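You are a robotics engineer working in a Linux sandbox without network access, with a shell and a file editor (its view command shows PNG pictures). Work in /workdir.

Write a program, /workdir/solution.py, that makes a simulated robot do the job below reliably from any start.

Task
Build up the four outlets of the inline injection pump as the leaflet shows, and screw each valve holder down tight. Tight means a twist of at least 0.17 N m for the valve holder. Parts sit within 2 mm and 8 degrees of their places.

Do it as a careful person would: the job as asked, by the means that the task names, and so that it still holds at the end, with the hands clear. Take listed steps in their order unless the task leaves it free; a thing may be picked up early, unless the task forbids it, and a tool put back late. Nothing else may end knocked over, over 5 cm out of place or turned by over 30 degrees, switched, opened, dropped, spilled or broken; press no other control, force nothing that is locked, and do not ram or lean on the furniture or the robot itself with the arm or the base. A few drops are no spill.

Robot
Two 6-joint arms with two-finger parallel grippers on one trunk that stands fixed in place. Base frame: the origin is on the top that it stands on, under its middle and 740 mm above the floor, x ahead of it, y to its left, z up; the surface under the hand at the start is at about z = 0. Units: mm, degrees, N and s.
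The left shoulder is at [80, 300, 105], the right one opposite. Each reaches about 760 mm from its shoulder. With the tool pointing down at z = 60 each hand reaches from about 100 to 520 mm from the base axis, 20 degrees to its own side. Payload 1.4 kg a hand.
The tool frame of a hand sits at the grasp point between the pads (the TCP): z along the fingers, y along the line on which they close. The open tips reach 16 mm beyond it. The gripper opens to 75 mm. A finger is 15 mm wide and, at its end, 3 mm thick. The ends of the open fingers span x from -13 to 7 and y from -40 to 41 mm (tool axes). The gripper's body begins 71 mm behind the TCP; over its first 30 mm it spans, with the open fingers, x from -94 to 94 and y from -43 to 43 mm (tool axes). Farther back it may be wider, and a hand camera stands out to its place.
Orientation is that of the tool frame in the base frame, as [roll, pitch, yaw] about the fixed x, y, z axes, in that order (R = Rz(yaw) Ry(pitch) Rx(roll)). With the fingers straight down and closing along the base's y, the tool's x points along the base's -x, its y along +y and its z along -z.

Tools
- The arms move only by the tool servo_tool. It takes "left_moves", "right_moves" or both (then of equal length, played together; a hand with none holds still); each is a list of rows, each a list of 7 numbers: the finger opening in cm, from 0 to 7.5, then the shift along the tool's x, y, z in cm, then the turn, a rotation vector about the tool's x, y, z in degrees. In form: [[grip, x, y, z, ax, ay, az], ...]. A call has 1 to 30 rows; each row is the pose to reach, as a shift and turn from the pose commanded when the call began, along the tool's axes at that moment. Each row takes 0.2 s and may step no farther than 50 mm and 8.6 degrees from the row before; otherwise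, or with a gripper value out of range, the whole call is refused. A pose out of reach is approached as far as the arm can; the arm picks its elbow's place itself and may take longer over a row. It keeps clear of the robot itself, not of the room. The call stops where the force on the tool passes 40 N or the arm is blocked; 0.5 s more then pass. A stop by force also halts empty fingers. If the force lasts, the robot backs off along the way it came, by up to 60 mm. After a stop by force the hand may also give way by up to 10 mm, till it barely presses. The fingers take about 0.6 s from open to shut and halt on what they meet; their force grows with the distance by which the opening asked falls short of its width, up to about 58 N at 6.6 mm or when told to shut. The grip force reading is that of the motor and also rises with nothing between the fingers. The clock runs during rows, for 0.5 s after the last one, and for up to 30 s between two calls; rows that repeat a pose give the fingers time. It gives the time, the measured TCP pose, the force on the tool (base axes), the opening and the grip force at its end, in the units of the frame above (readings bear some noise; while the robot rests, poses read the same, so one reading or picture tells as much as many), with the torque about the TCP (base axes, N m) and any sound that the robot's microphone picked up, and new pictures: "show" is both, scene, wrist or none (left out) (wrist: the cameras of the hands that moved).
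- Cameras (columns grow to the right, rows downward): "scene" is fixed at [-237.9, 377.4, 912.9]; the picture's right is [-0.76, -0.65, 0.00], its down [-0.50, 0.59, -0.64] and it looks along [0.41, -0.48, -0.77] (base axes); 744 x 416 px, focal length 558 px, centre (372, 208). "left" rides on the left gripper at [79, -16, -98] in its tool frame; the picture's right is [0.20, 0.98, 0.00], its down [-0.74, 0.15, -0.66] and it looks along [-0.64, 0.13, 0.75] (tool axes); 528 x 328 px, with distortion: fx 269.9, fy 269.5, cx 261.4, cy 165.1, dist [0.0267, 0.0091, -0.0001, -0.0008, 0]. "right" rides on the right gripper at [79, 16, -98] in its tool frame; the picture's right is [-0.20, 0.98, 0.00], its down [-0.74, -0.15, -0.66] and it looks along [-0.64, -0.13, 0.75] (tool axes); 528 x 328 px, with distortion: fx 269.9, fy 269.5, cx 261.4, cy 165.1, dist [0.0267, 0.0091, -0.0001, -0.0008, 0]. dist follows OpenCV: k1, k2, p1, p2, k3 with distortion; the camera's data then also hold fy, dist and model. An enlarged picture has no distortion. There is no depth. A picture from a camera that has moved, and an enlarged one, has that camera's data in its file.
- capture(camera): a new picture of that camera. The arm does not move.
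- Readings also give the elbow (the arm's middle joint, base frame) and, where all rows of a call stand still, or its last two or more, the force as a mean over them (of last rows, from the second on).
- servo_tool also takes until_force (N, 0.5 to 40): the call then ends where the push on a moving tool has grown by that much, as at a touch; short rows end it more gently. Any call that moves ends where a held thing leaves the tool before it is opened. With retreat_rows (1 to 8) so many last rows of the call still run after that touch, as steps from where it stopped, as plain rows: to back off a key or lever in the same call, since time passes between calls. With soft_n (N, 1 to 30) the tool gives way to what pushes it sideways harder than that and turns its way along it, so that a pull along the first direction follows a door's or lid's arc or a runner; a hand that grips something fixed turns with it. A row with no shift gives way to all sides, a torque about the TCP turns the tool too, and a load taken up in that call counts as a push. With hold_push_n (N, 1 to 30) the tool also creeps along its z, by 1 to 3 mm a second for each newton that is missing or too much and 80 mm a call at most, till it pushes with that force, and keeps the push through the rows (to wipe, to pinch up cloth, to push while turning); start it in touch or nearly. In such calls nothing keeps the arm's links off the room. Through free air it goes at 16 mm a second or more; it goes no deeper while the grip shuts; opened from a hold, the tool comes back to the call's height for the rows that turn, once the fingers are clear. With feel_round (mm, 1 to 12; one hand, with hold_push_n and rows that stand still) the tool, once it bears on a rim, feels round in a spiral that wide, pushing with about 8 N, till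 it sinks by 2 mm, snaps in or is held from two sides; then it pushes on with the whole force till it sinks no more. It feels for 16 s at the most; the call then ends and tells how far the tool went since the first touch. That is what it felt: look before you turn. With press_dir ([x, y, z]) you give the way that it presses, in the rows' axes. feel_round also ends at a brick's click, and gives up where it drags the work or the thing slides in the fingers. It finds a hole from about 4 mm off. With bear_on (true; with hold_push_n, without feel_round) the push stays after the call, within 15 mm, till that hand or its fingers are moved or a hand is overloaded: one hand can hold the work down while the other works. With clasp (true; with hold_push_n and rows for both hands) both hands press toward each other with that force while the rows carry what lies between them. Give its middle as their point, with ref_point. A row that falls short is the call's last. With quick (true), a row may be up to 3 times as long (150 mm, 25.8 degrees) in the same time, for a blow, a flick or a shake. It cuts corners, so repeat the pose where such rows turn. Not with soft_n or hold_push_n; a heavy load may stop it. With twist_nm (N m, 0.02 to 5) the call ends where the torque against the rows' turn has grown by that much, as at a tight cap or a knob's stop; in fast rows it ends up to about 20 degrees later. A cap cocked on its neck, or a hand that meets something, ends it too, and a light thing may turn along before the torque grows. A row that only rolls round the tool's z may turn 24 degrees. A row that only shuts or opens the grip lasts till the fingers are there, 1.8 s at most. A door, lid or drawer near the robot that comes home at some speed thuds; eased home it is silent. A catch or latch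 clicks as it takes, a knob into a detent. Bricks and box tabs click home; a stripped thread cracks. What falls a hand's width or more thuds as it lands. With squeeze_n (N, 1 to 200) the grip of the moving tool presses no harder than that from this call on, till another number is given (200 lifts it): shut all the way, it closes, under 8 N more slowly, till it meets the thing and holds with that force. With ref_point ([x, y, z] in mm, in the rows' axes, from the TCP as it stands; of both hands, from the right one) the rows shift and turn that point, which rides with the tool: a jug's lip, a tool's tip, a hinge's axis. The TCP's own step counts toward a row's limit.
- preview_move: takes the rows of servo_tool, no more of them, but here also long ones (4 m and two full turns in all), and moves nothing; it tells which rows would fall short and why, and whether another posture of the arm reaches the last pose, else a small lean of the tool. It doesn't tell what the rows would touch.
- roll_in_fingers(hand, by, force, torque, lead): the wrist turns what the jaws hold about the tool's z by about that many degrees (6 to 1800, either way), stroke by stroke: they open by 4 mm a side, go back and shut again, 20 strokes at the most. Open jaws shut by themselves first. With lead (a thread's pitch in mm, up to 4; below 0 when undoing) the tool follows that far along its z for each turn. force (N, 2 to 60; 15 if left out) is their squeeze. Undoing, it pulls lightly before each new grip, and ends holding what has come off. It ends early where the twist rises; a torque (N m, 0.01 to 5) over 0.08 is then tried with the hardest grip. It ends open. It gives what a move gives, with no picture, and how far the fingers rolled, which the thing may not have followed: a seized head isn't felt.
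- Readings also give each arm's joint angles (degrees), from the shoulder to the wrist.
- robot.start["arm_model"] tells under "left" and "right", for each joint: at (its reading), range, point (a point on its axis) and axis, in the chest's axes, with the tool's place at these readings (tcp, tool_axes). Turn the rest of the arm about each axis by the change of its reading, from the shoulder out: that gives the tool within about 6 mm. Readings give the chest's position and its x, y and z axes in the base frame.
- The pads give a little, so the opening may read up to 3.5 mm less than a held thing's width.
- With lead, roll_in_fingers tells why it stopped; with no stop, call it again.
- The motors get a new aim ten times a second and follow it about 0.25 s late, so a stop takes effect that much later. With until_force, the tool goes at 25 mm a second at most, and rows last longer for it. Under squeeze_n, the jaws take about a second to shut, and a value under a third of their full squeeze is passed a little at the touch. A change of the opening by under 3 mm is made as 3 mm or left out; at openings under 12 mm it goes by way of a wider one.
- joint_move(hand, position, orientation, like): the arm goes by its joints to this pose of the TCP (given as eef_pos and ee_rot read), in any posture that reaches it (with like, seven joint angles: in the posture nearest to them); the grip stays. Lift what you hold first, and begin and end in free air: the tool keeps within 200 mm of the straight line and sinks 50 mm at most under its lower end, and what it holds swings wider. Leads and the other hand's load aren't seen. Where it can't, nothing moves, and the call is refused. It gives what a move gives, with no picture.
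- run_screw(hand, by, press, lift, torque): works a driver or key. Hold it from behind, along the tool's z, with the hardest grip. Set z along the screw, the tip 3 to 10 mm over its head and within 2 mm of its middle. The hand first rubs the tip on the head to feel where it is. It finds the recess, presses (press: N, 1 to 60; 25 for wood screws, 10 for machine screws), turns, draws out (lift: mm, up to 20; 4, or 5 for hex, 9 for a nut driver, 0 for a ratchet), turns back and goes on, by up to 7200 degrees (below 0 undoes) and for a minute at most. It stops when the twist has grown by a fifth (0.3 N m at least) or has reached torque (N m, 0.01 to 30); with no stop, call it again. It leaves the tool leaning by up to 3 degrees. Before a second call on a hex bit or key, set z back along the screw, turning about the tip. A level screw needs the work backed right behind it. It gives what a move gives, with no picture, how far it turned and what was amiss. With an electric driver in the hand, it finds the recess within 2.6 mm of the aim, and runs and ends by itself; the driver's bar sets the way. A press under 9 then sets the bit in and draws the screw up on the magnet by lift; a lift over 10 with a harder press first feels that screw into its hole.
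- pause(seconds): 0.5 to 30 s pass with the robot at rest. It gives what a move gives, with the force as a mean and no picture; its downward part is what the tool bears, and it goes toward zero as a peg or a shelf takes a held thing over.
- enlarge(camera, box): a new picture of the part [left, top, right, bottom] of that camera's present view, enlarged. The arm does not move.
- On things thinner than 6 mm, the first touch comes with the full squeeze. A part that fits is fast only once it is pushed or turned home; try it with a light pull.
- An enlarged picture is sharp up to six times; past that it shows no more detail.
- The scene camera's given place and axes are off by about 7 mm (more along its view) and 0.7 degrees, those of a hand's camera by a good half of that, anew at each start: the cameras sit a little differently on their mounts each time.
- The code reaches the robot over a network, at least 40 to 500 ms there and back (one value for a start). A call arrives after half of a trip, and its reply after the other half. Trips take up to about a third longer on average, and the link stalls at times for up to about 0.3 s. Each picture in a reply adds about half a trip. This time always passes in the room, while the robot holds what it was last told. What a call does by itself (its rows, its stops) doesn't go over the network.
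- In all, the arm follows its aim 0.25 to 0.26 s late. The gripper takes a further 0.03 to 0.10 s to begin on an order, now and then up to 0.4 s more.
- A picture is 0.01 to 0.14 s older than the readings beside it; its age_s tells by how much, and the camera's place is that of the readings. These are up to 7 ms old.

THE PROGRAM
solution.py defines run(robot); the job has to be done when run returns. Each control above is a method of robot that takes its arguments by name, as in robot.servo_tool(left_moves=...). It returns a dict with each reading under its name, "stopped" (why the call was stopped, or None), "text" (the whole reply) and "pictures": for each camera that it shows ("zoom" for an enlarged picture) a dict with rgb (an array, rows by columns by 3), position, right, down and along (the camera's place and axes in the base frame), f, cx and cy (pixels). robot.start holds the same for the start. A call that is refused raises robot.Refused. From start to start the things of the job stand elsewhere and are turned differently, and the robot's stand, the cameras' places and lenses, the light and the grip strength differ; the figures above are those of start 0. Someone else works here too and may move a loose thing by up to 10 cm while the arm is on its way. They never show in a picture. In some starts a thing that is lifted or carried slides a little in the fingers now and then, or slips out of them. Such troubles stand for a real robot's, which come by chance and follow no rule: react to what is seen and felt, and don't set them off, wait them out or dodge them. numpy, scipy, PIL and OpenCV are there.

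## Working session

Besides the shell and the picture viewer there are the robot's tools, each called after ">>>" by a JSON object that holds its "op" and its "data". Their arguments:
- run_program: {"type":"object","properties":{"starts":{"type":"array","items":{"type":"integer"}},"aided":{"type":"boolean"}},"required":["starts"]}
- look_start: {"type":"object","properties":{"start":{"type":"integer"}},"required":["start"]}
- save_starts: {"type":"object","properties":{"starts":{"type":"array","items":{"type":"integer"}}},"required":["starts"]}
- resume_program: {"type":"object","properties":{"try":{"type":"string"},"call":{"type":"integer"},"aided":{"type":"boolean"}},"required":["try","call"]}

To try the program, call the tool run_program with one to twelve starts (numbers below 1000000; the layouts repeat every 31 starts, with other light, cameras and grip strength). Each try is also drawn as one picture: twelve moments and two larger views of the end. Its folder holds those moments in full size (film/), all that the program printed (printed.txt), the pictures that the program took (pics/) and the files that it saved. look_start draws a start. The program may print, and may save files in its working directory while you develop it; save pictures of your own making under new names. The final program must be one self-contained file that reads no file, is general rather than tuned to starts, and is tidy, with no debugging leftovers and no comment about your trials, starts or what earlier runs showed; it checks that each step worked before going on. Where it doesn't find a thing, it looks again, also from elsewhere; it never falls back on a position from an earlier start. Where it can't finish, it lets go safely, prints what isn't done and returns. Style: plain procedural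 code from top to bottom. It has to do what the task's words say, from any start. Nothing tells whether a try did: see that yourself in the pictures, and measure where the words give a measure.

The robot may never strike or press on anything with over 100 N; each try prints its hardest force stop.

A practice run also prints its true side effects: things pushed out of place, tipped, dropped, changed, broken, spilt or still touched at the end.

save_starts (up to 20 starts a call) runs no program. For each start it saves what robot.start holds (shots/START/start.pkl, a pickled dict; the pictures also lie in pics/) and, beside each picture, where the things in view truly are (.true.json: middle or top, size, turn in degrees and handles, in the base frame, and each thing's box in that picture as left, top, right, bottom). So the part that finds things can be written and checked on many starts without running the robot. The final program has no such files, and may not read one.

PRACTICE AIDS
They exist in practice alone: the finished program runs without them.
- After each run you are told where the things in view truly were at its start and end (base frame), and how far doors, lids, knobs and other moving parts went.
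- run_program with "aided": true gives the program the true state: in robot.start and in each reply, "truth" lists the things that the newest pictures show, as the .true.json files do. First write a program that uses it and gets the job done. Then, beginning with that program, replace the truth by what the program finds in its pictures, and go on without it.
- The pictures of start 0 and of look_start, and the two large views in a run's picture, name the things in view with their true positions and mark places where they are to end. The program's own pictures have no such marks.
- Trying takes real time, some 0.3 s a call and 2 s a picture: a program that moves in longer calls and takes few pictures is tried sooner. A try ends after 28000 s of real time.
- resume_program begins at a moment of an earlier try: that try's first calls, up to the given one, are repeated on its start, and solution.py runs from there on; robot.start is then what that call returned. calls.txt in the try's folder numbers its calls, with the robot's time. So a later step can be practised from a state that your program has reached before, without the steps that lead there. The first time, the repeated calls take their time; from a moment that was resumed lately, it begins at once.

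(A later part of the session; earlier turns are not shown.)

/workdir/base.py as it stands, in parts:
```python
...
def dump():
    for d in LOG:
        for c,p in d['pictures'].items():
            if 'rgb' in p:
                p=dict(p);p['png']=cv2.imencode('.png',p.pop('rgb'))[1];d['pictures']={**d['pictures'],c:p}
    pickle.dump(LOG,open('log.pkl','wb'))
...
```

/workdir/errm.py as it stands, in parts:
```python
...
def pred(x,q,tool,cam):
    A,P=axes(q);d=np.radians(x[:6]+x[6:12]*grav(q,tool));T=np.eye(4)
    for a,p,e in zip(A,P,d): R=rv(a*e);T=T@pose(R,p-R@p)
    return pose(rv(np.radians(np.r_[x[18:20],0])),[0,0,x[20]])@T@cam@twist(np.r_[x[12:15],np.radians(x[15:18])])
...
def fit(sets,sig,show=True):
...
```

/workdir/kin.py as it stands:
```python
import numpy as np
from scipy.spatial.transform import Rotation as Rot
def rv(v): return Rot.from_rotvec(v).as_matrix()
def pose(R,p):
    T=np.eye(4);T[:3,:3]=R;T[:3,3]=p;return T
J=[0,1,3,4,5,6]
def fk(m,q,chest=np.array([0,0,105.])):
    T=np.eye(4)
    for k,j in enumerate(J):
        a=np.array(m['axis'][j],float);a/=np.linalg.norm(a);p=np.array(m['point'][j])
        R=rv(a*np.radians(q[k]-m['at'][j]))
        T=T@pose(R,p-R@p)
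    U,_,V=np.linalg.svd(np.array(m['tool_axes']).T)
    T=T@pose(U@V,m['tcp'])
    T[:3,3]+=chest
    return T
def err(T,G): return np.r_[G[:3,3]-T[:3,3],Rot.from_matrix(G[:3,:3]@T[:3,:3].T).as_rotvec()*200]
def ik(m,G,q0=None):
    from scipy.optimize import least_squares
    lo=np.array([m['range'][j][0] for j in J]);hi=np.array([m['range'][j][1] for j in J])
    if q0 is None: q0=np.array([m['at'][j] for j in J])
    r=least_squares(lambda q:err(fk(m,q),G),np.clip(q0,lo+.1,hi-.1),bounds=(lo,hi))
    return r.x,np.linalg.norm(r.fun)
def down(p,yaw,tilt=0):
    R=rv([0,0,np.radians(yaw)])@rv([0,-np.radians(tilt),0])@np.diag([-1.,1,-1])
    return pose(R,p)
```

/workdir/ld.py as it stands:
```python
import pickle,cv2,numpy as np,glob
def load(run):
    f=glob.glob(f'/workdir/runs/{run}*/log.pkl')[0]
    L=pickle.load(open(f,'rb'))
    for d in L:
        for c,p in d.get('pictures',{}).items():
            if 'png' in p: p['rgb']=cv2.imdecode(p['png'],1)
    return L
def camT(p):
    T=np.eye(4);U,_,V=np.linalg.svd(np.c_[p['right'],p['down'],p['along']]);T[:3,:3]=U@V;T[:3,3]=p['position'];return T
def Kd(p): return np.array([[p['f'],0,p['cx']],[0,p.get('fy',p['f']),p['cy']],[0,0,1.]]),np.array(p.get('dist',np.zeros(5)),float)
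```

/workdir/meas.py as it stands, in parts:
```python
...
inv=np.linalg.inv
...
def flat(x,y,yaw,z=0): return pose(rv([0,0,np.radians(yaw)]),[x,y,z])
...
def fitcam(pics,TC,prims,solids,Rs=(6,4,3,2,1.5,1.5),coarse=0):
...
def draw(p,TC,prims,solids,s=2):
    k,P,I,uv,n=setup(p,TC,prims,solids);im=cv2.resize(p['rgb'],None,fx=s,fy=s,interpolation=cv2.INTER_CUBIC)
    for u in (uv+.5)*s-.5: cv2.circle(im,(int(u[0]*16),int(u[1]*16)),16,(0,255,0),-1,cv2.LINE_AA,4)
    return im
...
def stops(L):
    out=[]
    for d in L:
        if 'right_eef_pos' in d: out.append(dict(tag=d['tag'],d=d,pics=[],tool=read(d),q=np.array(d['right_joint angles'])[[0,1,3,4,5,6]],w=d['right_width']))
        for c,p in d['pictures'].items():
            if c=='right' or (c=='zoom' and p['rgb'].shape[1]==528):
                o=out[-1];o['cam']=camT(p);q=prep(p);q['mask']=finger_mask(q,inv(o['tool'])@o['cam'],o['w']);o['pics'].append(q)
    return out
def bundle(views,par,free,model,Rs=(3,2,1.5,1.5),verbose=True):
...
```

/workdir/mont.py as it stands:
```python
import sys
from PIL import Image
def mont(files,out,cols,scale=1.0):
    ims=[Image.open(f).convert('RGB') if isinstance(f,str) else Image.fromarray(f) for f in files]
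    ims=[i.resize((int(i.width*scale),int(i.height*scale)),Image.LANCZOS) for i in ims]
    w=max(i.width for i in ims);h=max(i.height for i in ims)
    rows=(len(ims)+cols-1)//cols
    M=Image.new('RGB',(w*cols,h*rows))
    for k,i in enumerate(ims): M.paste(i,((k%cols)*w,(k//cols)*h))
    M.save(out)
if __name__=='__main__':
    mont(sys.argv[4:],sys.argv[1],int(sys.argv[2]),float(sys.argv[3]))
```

View /tmp/m1.png

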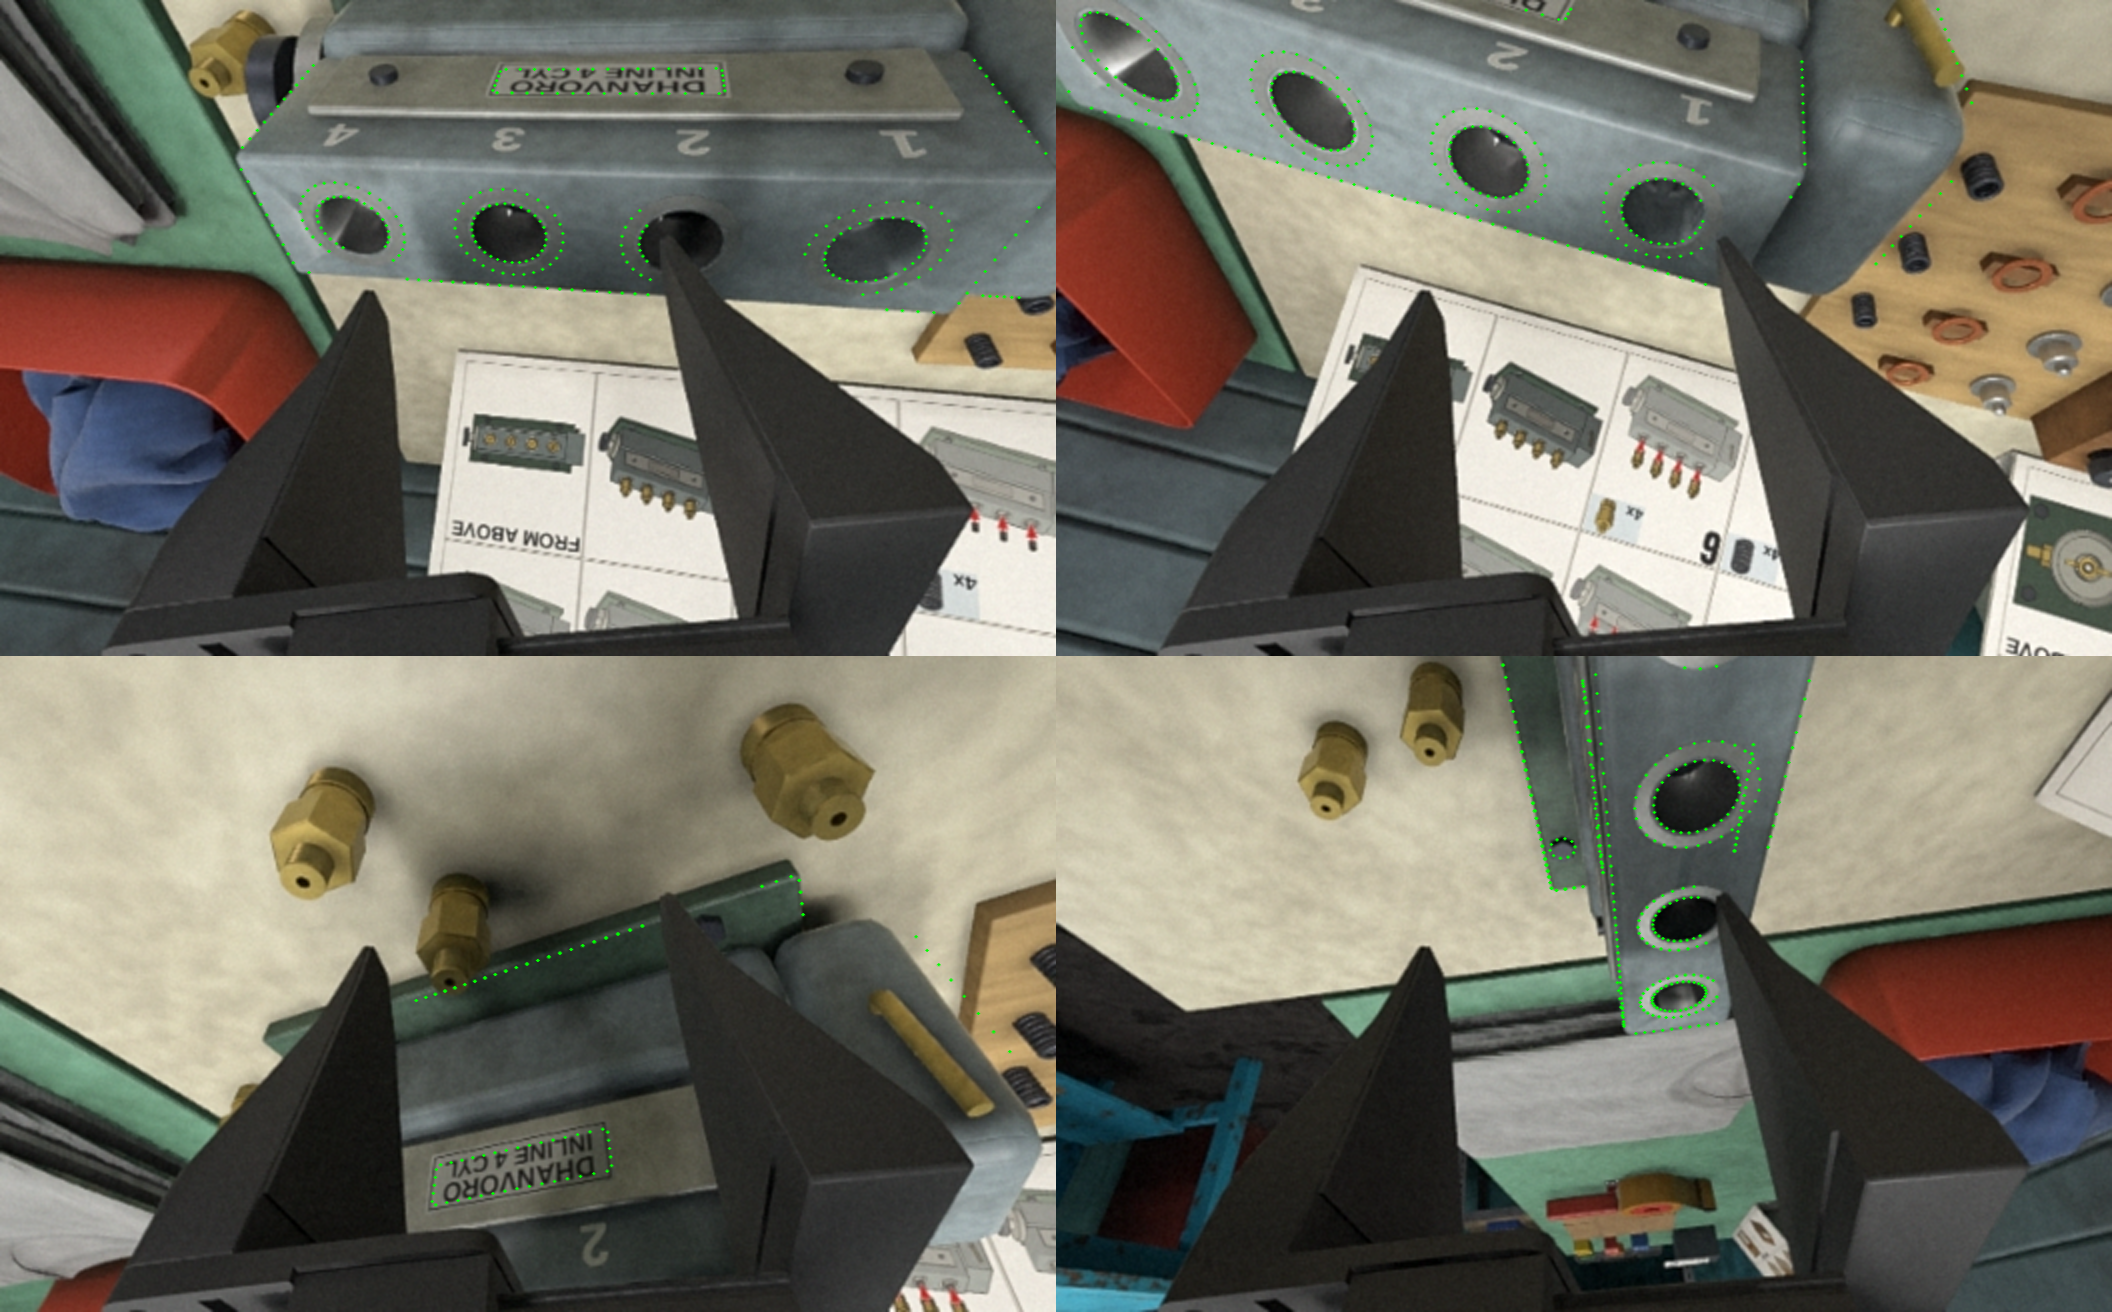

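```bash
cd /workdir; sed -i 's/^STEPS=.*/STEPS=np.r_[.3,.6,1,1.5,np.arange(2,12,1.),np.arange(12,40,3.),np.arange(40,200,8.)]/' meas.py; cat > m8.py <<'E'
from errm import *
from mont import mont
S=stops(load('006'));x,PB,TC=pickle.load(open('/tmp/pump.pkl','rb'))
V=[s for s in S if s['tag']=='pump']
for v,T in zip(V,TC): v['TC']=T
par=dict(ri=11.41,ro=16.5,zr=130.2,zt=130,hl=105,hw=24,rr=3,bu=120,bv=55,bz=14,b0=4,br=1,dy=-24.1,dz0=111,d1a=-76.3,d1b=-73.7,d4b=78.2,bx=85,by=44,bh=19,pz=106,pu=90,py=-27)
def model(p):
    pr=[]
    for k in(-1.5,-.5,.5,1.5): pr+=[('c',k*50,0,p['zt'],p['ri'],30),('c',k*50,0,p['zr'],p['ro'],30)]
    def rbox(u0,u1,v,z0,z1,r,n,m,k):
        o=[]
        for s in(1,-1): o+=[('r',(u0+r,s*(v-r),z1-r),(u1-r,s*(v-r),z1-r),r,n)]
        for u in(u0+r,u1-r):
            o+=[('r',(u,r-v,z1-r),(u,v-r,z1-r),r,m)]
            if k: o+=[('r',(u,s*(v-r),z0),(u,s*(v-r),z1-r),r,k) for s in(1,-1)]
        return o
    pr+=rbox(-p['hl'],p['hl'],p['hw'],70,130,p['rr'],50,10,12)
    pr+=rbox(-p['bu'],p['bu'],p['bv'],0,p['bz'],p['br'],50,20,0)
    pr+=[('r',(-115,1-p['bv'],p['b0']+1),(115,1-p['bv'],p['b0']+1),1,50)]
    for s in(1,-1): pr+=[('c',s*p['bx'],-p['by'],p['bh'],7,10),('l',(s*p['pu'],p['py'],72),(s*p['pu'],p['py'],103),8)]
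    pr+=[('l',(p[u],p['dy'],114),(p[u],p['dy'],118.5),3) for u in('d1a','d1b')]+[('l',(p['d4b'],p['dy'],116),(p['d4b'],p['dy'],121),3)]
    pr+=[('l',(u-3.3,p['dy'],p['dz0']),(u+3.3,p['dy'],p['dz0']),3) for u in(-75,-25)]
    so=[('rb',(-p['hl'],-p['hw'],20),(p['hl'],p['hw'],130),p['rr']),('rb',(-105,-33,0),(105,33,70),8),('rb',(-p['bu'],-p['bv'],p['b0']),(p['bu'],p['bv'],p['bz']),p['br']),('rb',(-148,-37,10),(-105,37,116),10),('b',(-89,p['py']+.1,66),(89,0,105)),('b',(100,-27,10),(142,27,69))]
    return pr,so
if __name__=='__main__':
  _,TV=pickle.load(open('tray_fit.pkl','rb'))
  H=[s for s in stops(load('003')) if s['tag']=='view'][5:]
  for v in H: v['TC']=fitcam(v['pics'][:1],inv(PB)@pred(x,v['q'],v['tool'],v['cam']),*model(par),Rs=(4,4,3,2))[0]
  V+=H
  fr=[k for k in par if k not in('zt','dy','br')]
  bundle(V,par,fr,model,Rs=(5,4,4),verbose=False)
  bundle(V,par,fr,model,Rs=(3,3,2,2,1.5))
  x,r=fit([(flat(360.3,-252,-87),TV),(PB,[(v['q'],v['tool'],v['cam'],v['TC'],v['cov']) for v in V])],np.r_[[2]*6,[1]*6,[4]*3,[.5]*3,[1e-3]*3])
  print(r[26:].std(0).round(2),np.abs(r[26:]).max(1).round(1))
  mont([draw(V[k]['pics'][0],V[k]['TC'],*model(par),s=2) for k in(0,4,31,32)],'/tmp/m1.png',2,.8)
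  pickle.dump((par,x,PB@flat(*x[25:29]),[(v['q'],v['tool'],v['cam'],v['TC'],v['cov']) for v in V]),open('pump_fit.pkl','wb'))
E
time python3 m8.py
```

```text
ri=11.40(0.00) ro=16.49(0.00) zr=130.22(0.01) hl=104.95(0.02) hw=23.91(0.01) rr=3.02(0.02) bu=118.88(0.11) bv=54.51(0.03) bz=17.92(0.14) b0=7.54(0.18) dz0=111.12(0.05) d1a=-75.99(0.04) d1b=-73.26(0.04) d4b=78.78(0.05) bx=83.72(0.11) by=43.68(0.05) bh=21.71(0.17) pz=106.00(0.40) pu=88.93(0.06) py=-27.28(0.03) | res 0.236
off [ 0.22 -0.77  1.69 -1.42  0.62  1.01] comp [ 0.    0.06 -0.24  0.74  1.29  0.05] cam [ 0.75  0.04 -4.33  0.04  0.4   0.31] base [-0. -0.  0.] [-0.12  5.07 -0.14  0.    1.44  1.1   0.13 -0.14] 
 rms [0.76 1.35 1.7  0.62 0.75 0.34] cost 408.6
[0.96 1.65 2.22 0.71 0.98 0.44] [ 1.   1.2  0.9  0.9  0.6  0.8  0.6  1.   0.5  0.6  0.6  0.5  0.3  0.6
  1.2  1.   1.3  1.   0.9  0.8  1.   0.5  0.8  0.3 12.5  1.5  0.8  1.2
  0.9  0.7  0.7  1.6  3.4]
real	1m3.597s
user	1m6.934s
sys	0m0.512s
```

View /tmp/m1.png

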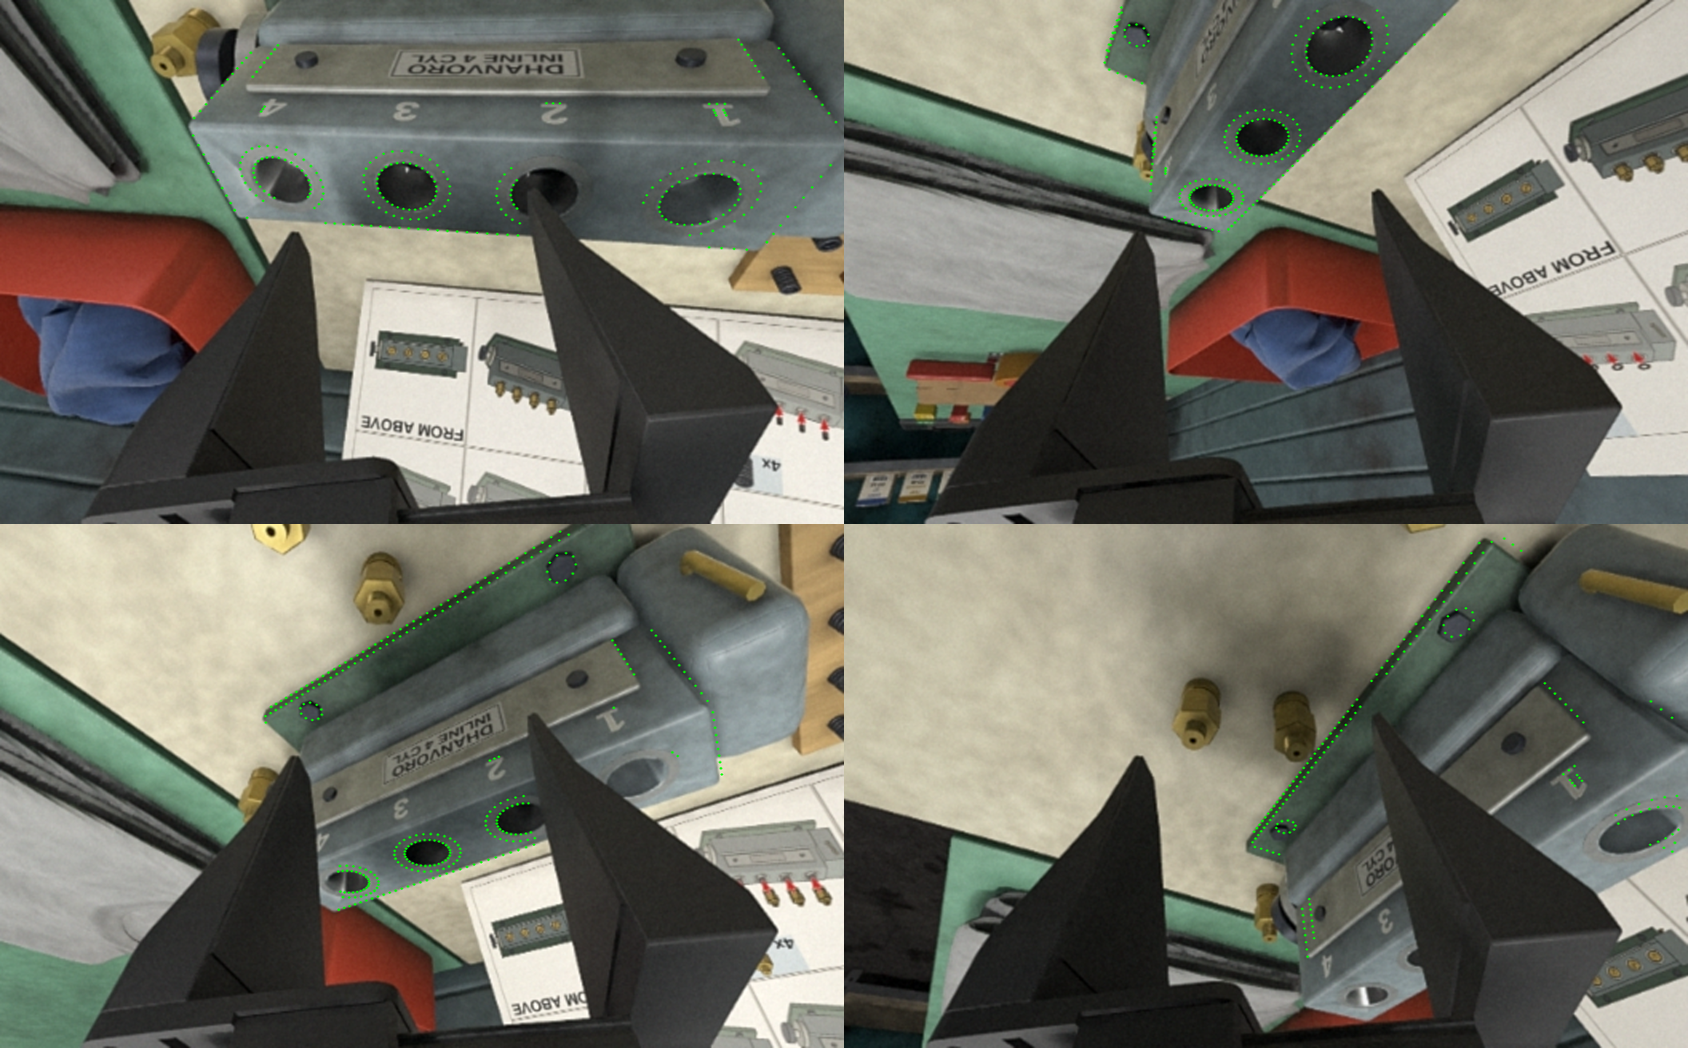

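```bash
cd /workdir && ls -la && cat kin.py && cat base.py
```

```text
total 176
drwxr-xr-x  6 agent agent  4096 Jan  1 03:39 .
drwxr-xr-x 22 root  root   4096 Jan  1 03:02 ..
-rw-r--r--  1 agent agent  2338 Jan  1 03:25 base.py
-rw-r--r--  1 agent agent  1028 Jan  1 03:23 e1.py
-rw-r--r--  1 agent agent  1368 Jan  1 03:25 e2.py
-rw-r--r--  1 agent agent  1963 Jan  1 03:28 e3.py
-rw-r--r--  1 agent agent  1922 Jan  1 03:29 e4.py
-rw-r--r--  1 agent agent  2426 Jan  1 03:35 errm.py
-rw-r--r--  1 agent agent  1104 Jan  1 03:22 kin.py
-rw-r--r--  1 agent agent   537 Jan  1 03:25 ld.py
-rw-r--r--  1 agent agent  1040 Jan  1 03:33 m1.py
-rw-r--r--  1 agent agent  1843 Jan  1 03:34 m2.py
-rw-r--r--  1 agent agent  2223 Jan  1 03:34 m3.py
-rw-r--r--  1 agent agent   811 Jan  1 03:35 m4.py
-rw-r--r--  1 agent agent  1306 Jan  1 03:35 m5.py
-rw-r--r--  1 agent agent  1110 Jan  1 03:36 m6.py
-rw-r--r--  1 agent agent   777 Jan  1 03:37 m7.py
-rw-r--r--  1 agent agent  2448 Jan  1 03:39 m8.py
-rw-r--r--  1 agent agent  8171 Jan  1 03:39 meas.py
-rw-r--r--  1 agent agent   568 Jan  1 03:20 mont.py
drwxr-xr-x  2 agent agent  4096 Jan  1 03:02 pics
-rw-r--r--  1 agent agent 30280 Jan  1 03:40 pump_fit.pkl
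drwxr-xr-x  7 agent agent  4096 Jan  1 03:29 runs
drwxr-xr-x 18 agent agent  4096 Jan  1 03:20 shots
-rw-r--r--  1 agent agent   780 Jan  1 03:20 show_truth.py
-rw-r--r--  1 agent agent  4260 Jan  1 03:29 solution.py
drwxr-xr-x  3 agent agent  4096 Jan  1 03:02 start0
-rw-r--r--  1 agent agent   668 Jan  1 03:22 topview.py
-rw-r--r--  1 agent agent 23911 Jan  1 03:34 tray_fit.pkl
import numpy as np
from scipy.spatial.transform import Rotation as Rot
def rv(v): return Rot.from_rotvec(v).as_matrix()
def pose(R,p):
    T=np.eye(4);T[:3,:3]=R;T[:3,3]=p;return T
J=[0,1,3,4,5,6]
def fk(m,q,chest=np.array([0,0,105.])):
    T=np.eye(4)
    for k,j in enumerate(J):
        a=np.array(m['axis'][j],float);a/=np.linalg.norm(a);p=np.array(m['point'][j])
        R=rv(a*np.radians(q[k]-m['at'][j]))
        T=T@pose(R,p-R@p)
    U,_,V=np.linalg.svd(np.array(m['tool_axes']).T)
    T=T@pose(U@V,m['tcp'])
    T[:3,3]+=chest
    return T
def err(T,G): return np.r_[G[:3,3]-T[:3,3],Rot.from_matrix(G[:3,:3]@T[:3,:3].T).as_rotvec()*200]
def ik(m,G,q0=None):
    from scipy.optimize import least_squares
    lo=np.array([m['range'][j][0] for j in J]);hi=np.array([m['range'][j][1] for j in J])
    if q0 is None: q0=np.array([m['at'][j] for j in J])
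    r=least_squares(lambda q:err(fk(m,q),G),np.clip(q0,lo+.1,hi-.1),bounds=(lo,hi))
    return r.x,np.linalg.norm(r.fun)
def down(p,yaw,tilt=0):
    R=rv([0,0,np.radians(yaw)])@rv([0,-np.radians(tilt),0])@np.diag([-1.,1,-1])
    return pose(R,p)
import numpy as np, pickle, cv2
from scipy.spatial.transform import Rotation as Rot
def rv(v): return Rot.from_rotvec(v).as_matrix()
def pose(R,p):
    T=np.eye(4);T[:3,:3]=R;T[:3,3]=p;return T
def down(p,yaw,tilt=0):
    R=rv([0,0,np.radians(yaw)])@rv([0,-np.radians(tilt),0])@np.diag([-1.,1,-1])
    return pose(R,p)
def read(r,h='right'): return pose(Rot.from_euler('xyz',r[h+'_ee_rot'],degrees=True).as_matrix(),r[h+'_eef_pos'])
LOG=[]
S={}
def log(tag,r,**k):
    S['last']=r
    d={x:r[x] for x in r if x not in('pictures','arm_model')}
    d['tag']=tag;d['cmd']=S['cmd'].copy();d.update(k)
    d['pictures']=r.get('pictures',{})
    LOG.append(d)
def dump():
    for d in LOG:
        for c,p in d['pictures'].items():
            if 'rgb' in p:
                p=dict(p);p['png']=cv2.imencode('.png',p.pop('rgb'))[1];d['pictures']={**d['pictures'],c:p}
    pickle.dump(LOG,open('log.pkl','wb'))
def go(robot,G,grip,tag='',step=25,astep=6,hold=2,h='right',**k):
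    C=S['cmd'];D=np.linalg.inv(C)@G
    w=np.degrees(Rot.from_matrix(D[:3,:3]).as_rotvec());t=D[:3,3]
    n=int(max(1,np.ceil(np.linalg.norm(t)/step),np.ceil(np.linalg.norm(w)/astep)))
    n=min(n,30-hold)
    rows=[[grip/10,*(t/10*min(1,(i+1)/n)),*(w*min(1,(i+1)/n))] for i in range(n+hold)]
    r=robot.servo_tool(**{h+'_moves':[[float(v) for v in x] for x in rows]},**k)
    S['cmd']=G.copy();log(tag,r)
    return r
def show(tag,r,h='right'):
    T=read(r,h);C=S['cmd']
    print(tag,'t',r['clock'],'pos',r[h+'_eef_pos'],'err',np.round(T[:3,3]-C[:3,3],1),np.round(np.degrees(Rot.from_matrix(T[:3,:3]@C[:3,:3].T).as_rotvec()),1),'F',r[h+'_force'],'w',r[h+'_width'],r['stopped'] or '')
def camT(p):
    U,_,V=np.linalg.svd(np.c_[p['right'],p['down'],p['along']]);return pose(U@V,p['position'])
CAM=pose(np.array([[-0.2068,0.9783,0.0],[-0.7364,-0.1591,-0.6576],[-0.6442,-0.1322,0.7534]]).T,[79,16,-98])
def zoom_at(robot,X,z,tag='zoom',cam='right',corr=None):
    C=read(S['last'],cam)@CAM
    x=np.linalg.inv(C)@np.r_[X,1];u=261.4+270*x[0]/x[2];v=165.1+270*x[1]/x[2]
    if corr is not None: u+=corr[0];v+=corr[1]
    w=528/z/2;h=328/z/2
    u=np.clip(u,w,528-w);v=np.clip(v,h,328-h)
    r=robot.enlarge(camera=cam,box=[float(u-w),float(v-h),float(u+w),float(v+h)])
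    LOG.append(dict(tag=tag,pictures=r['pictures'],text=r['text'],keys=list(r.keys())))
    return r
```

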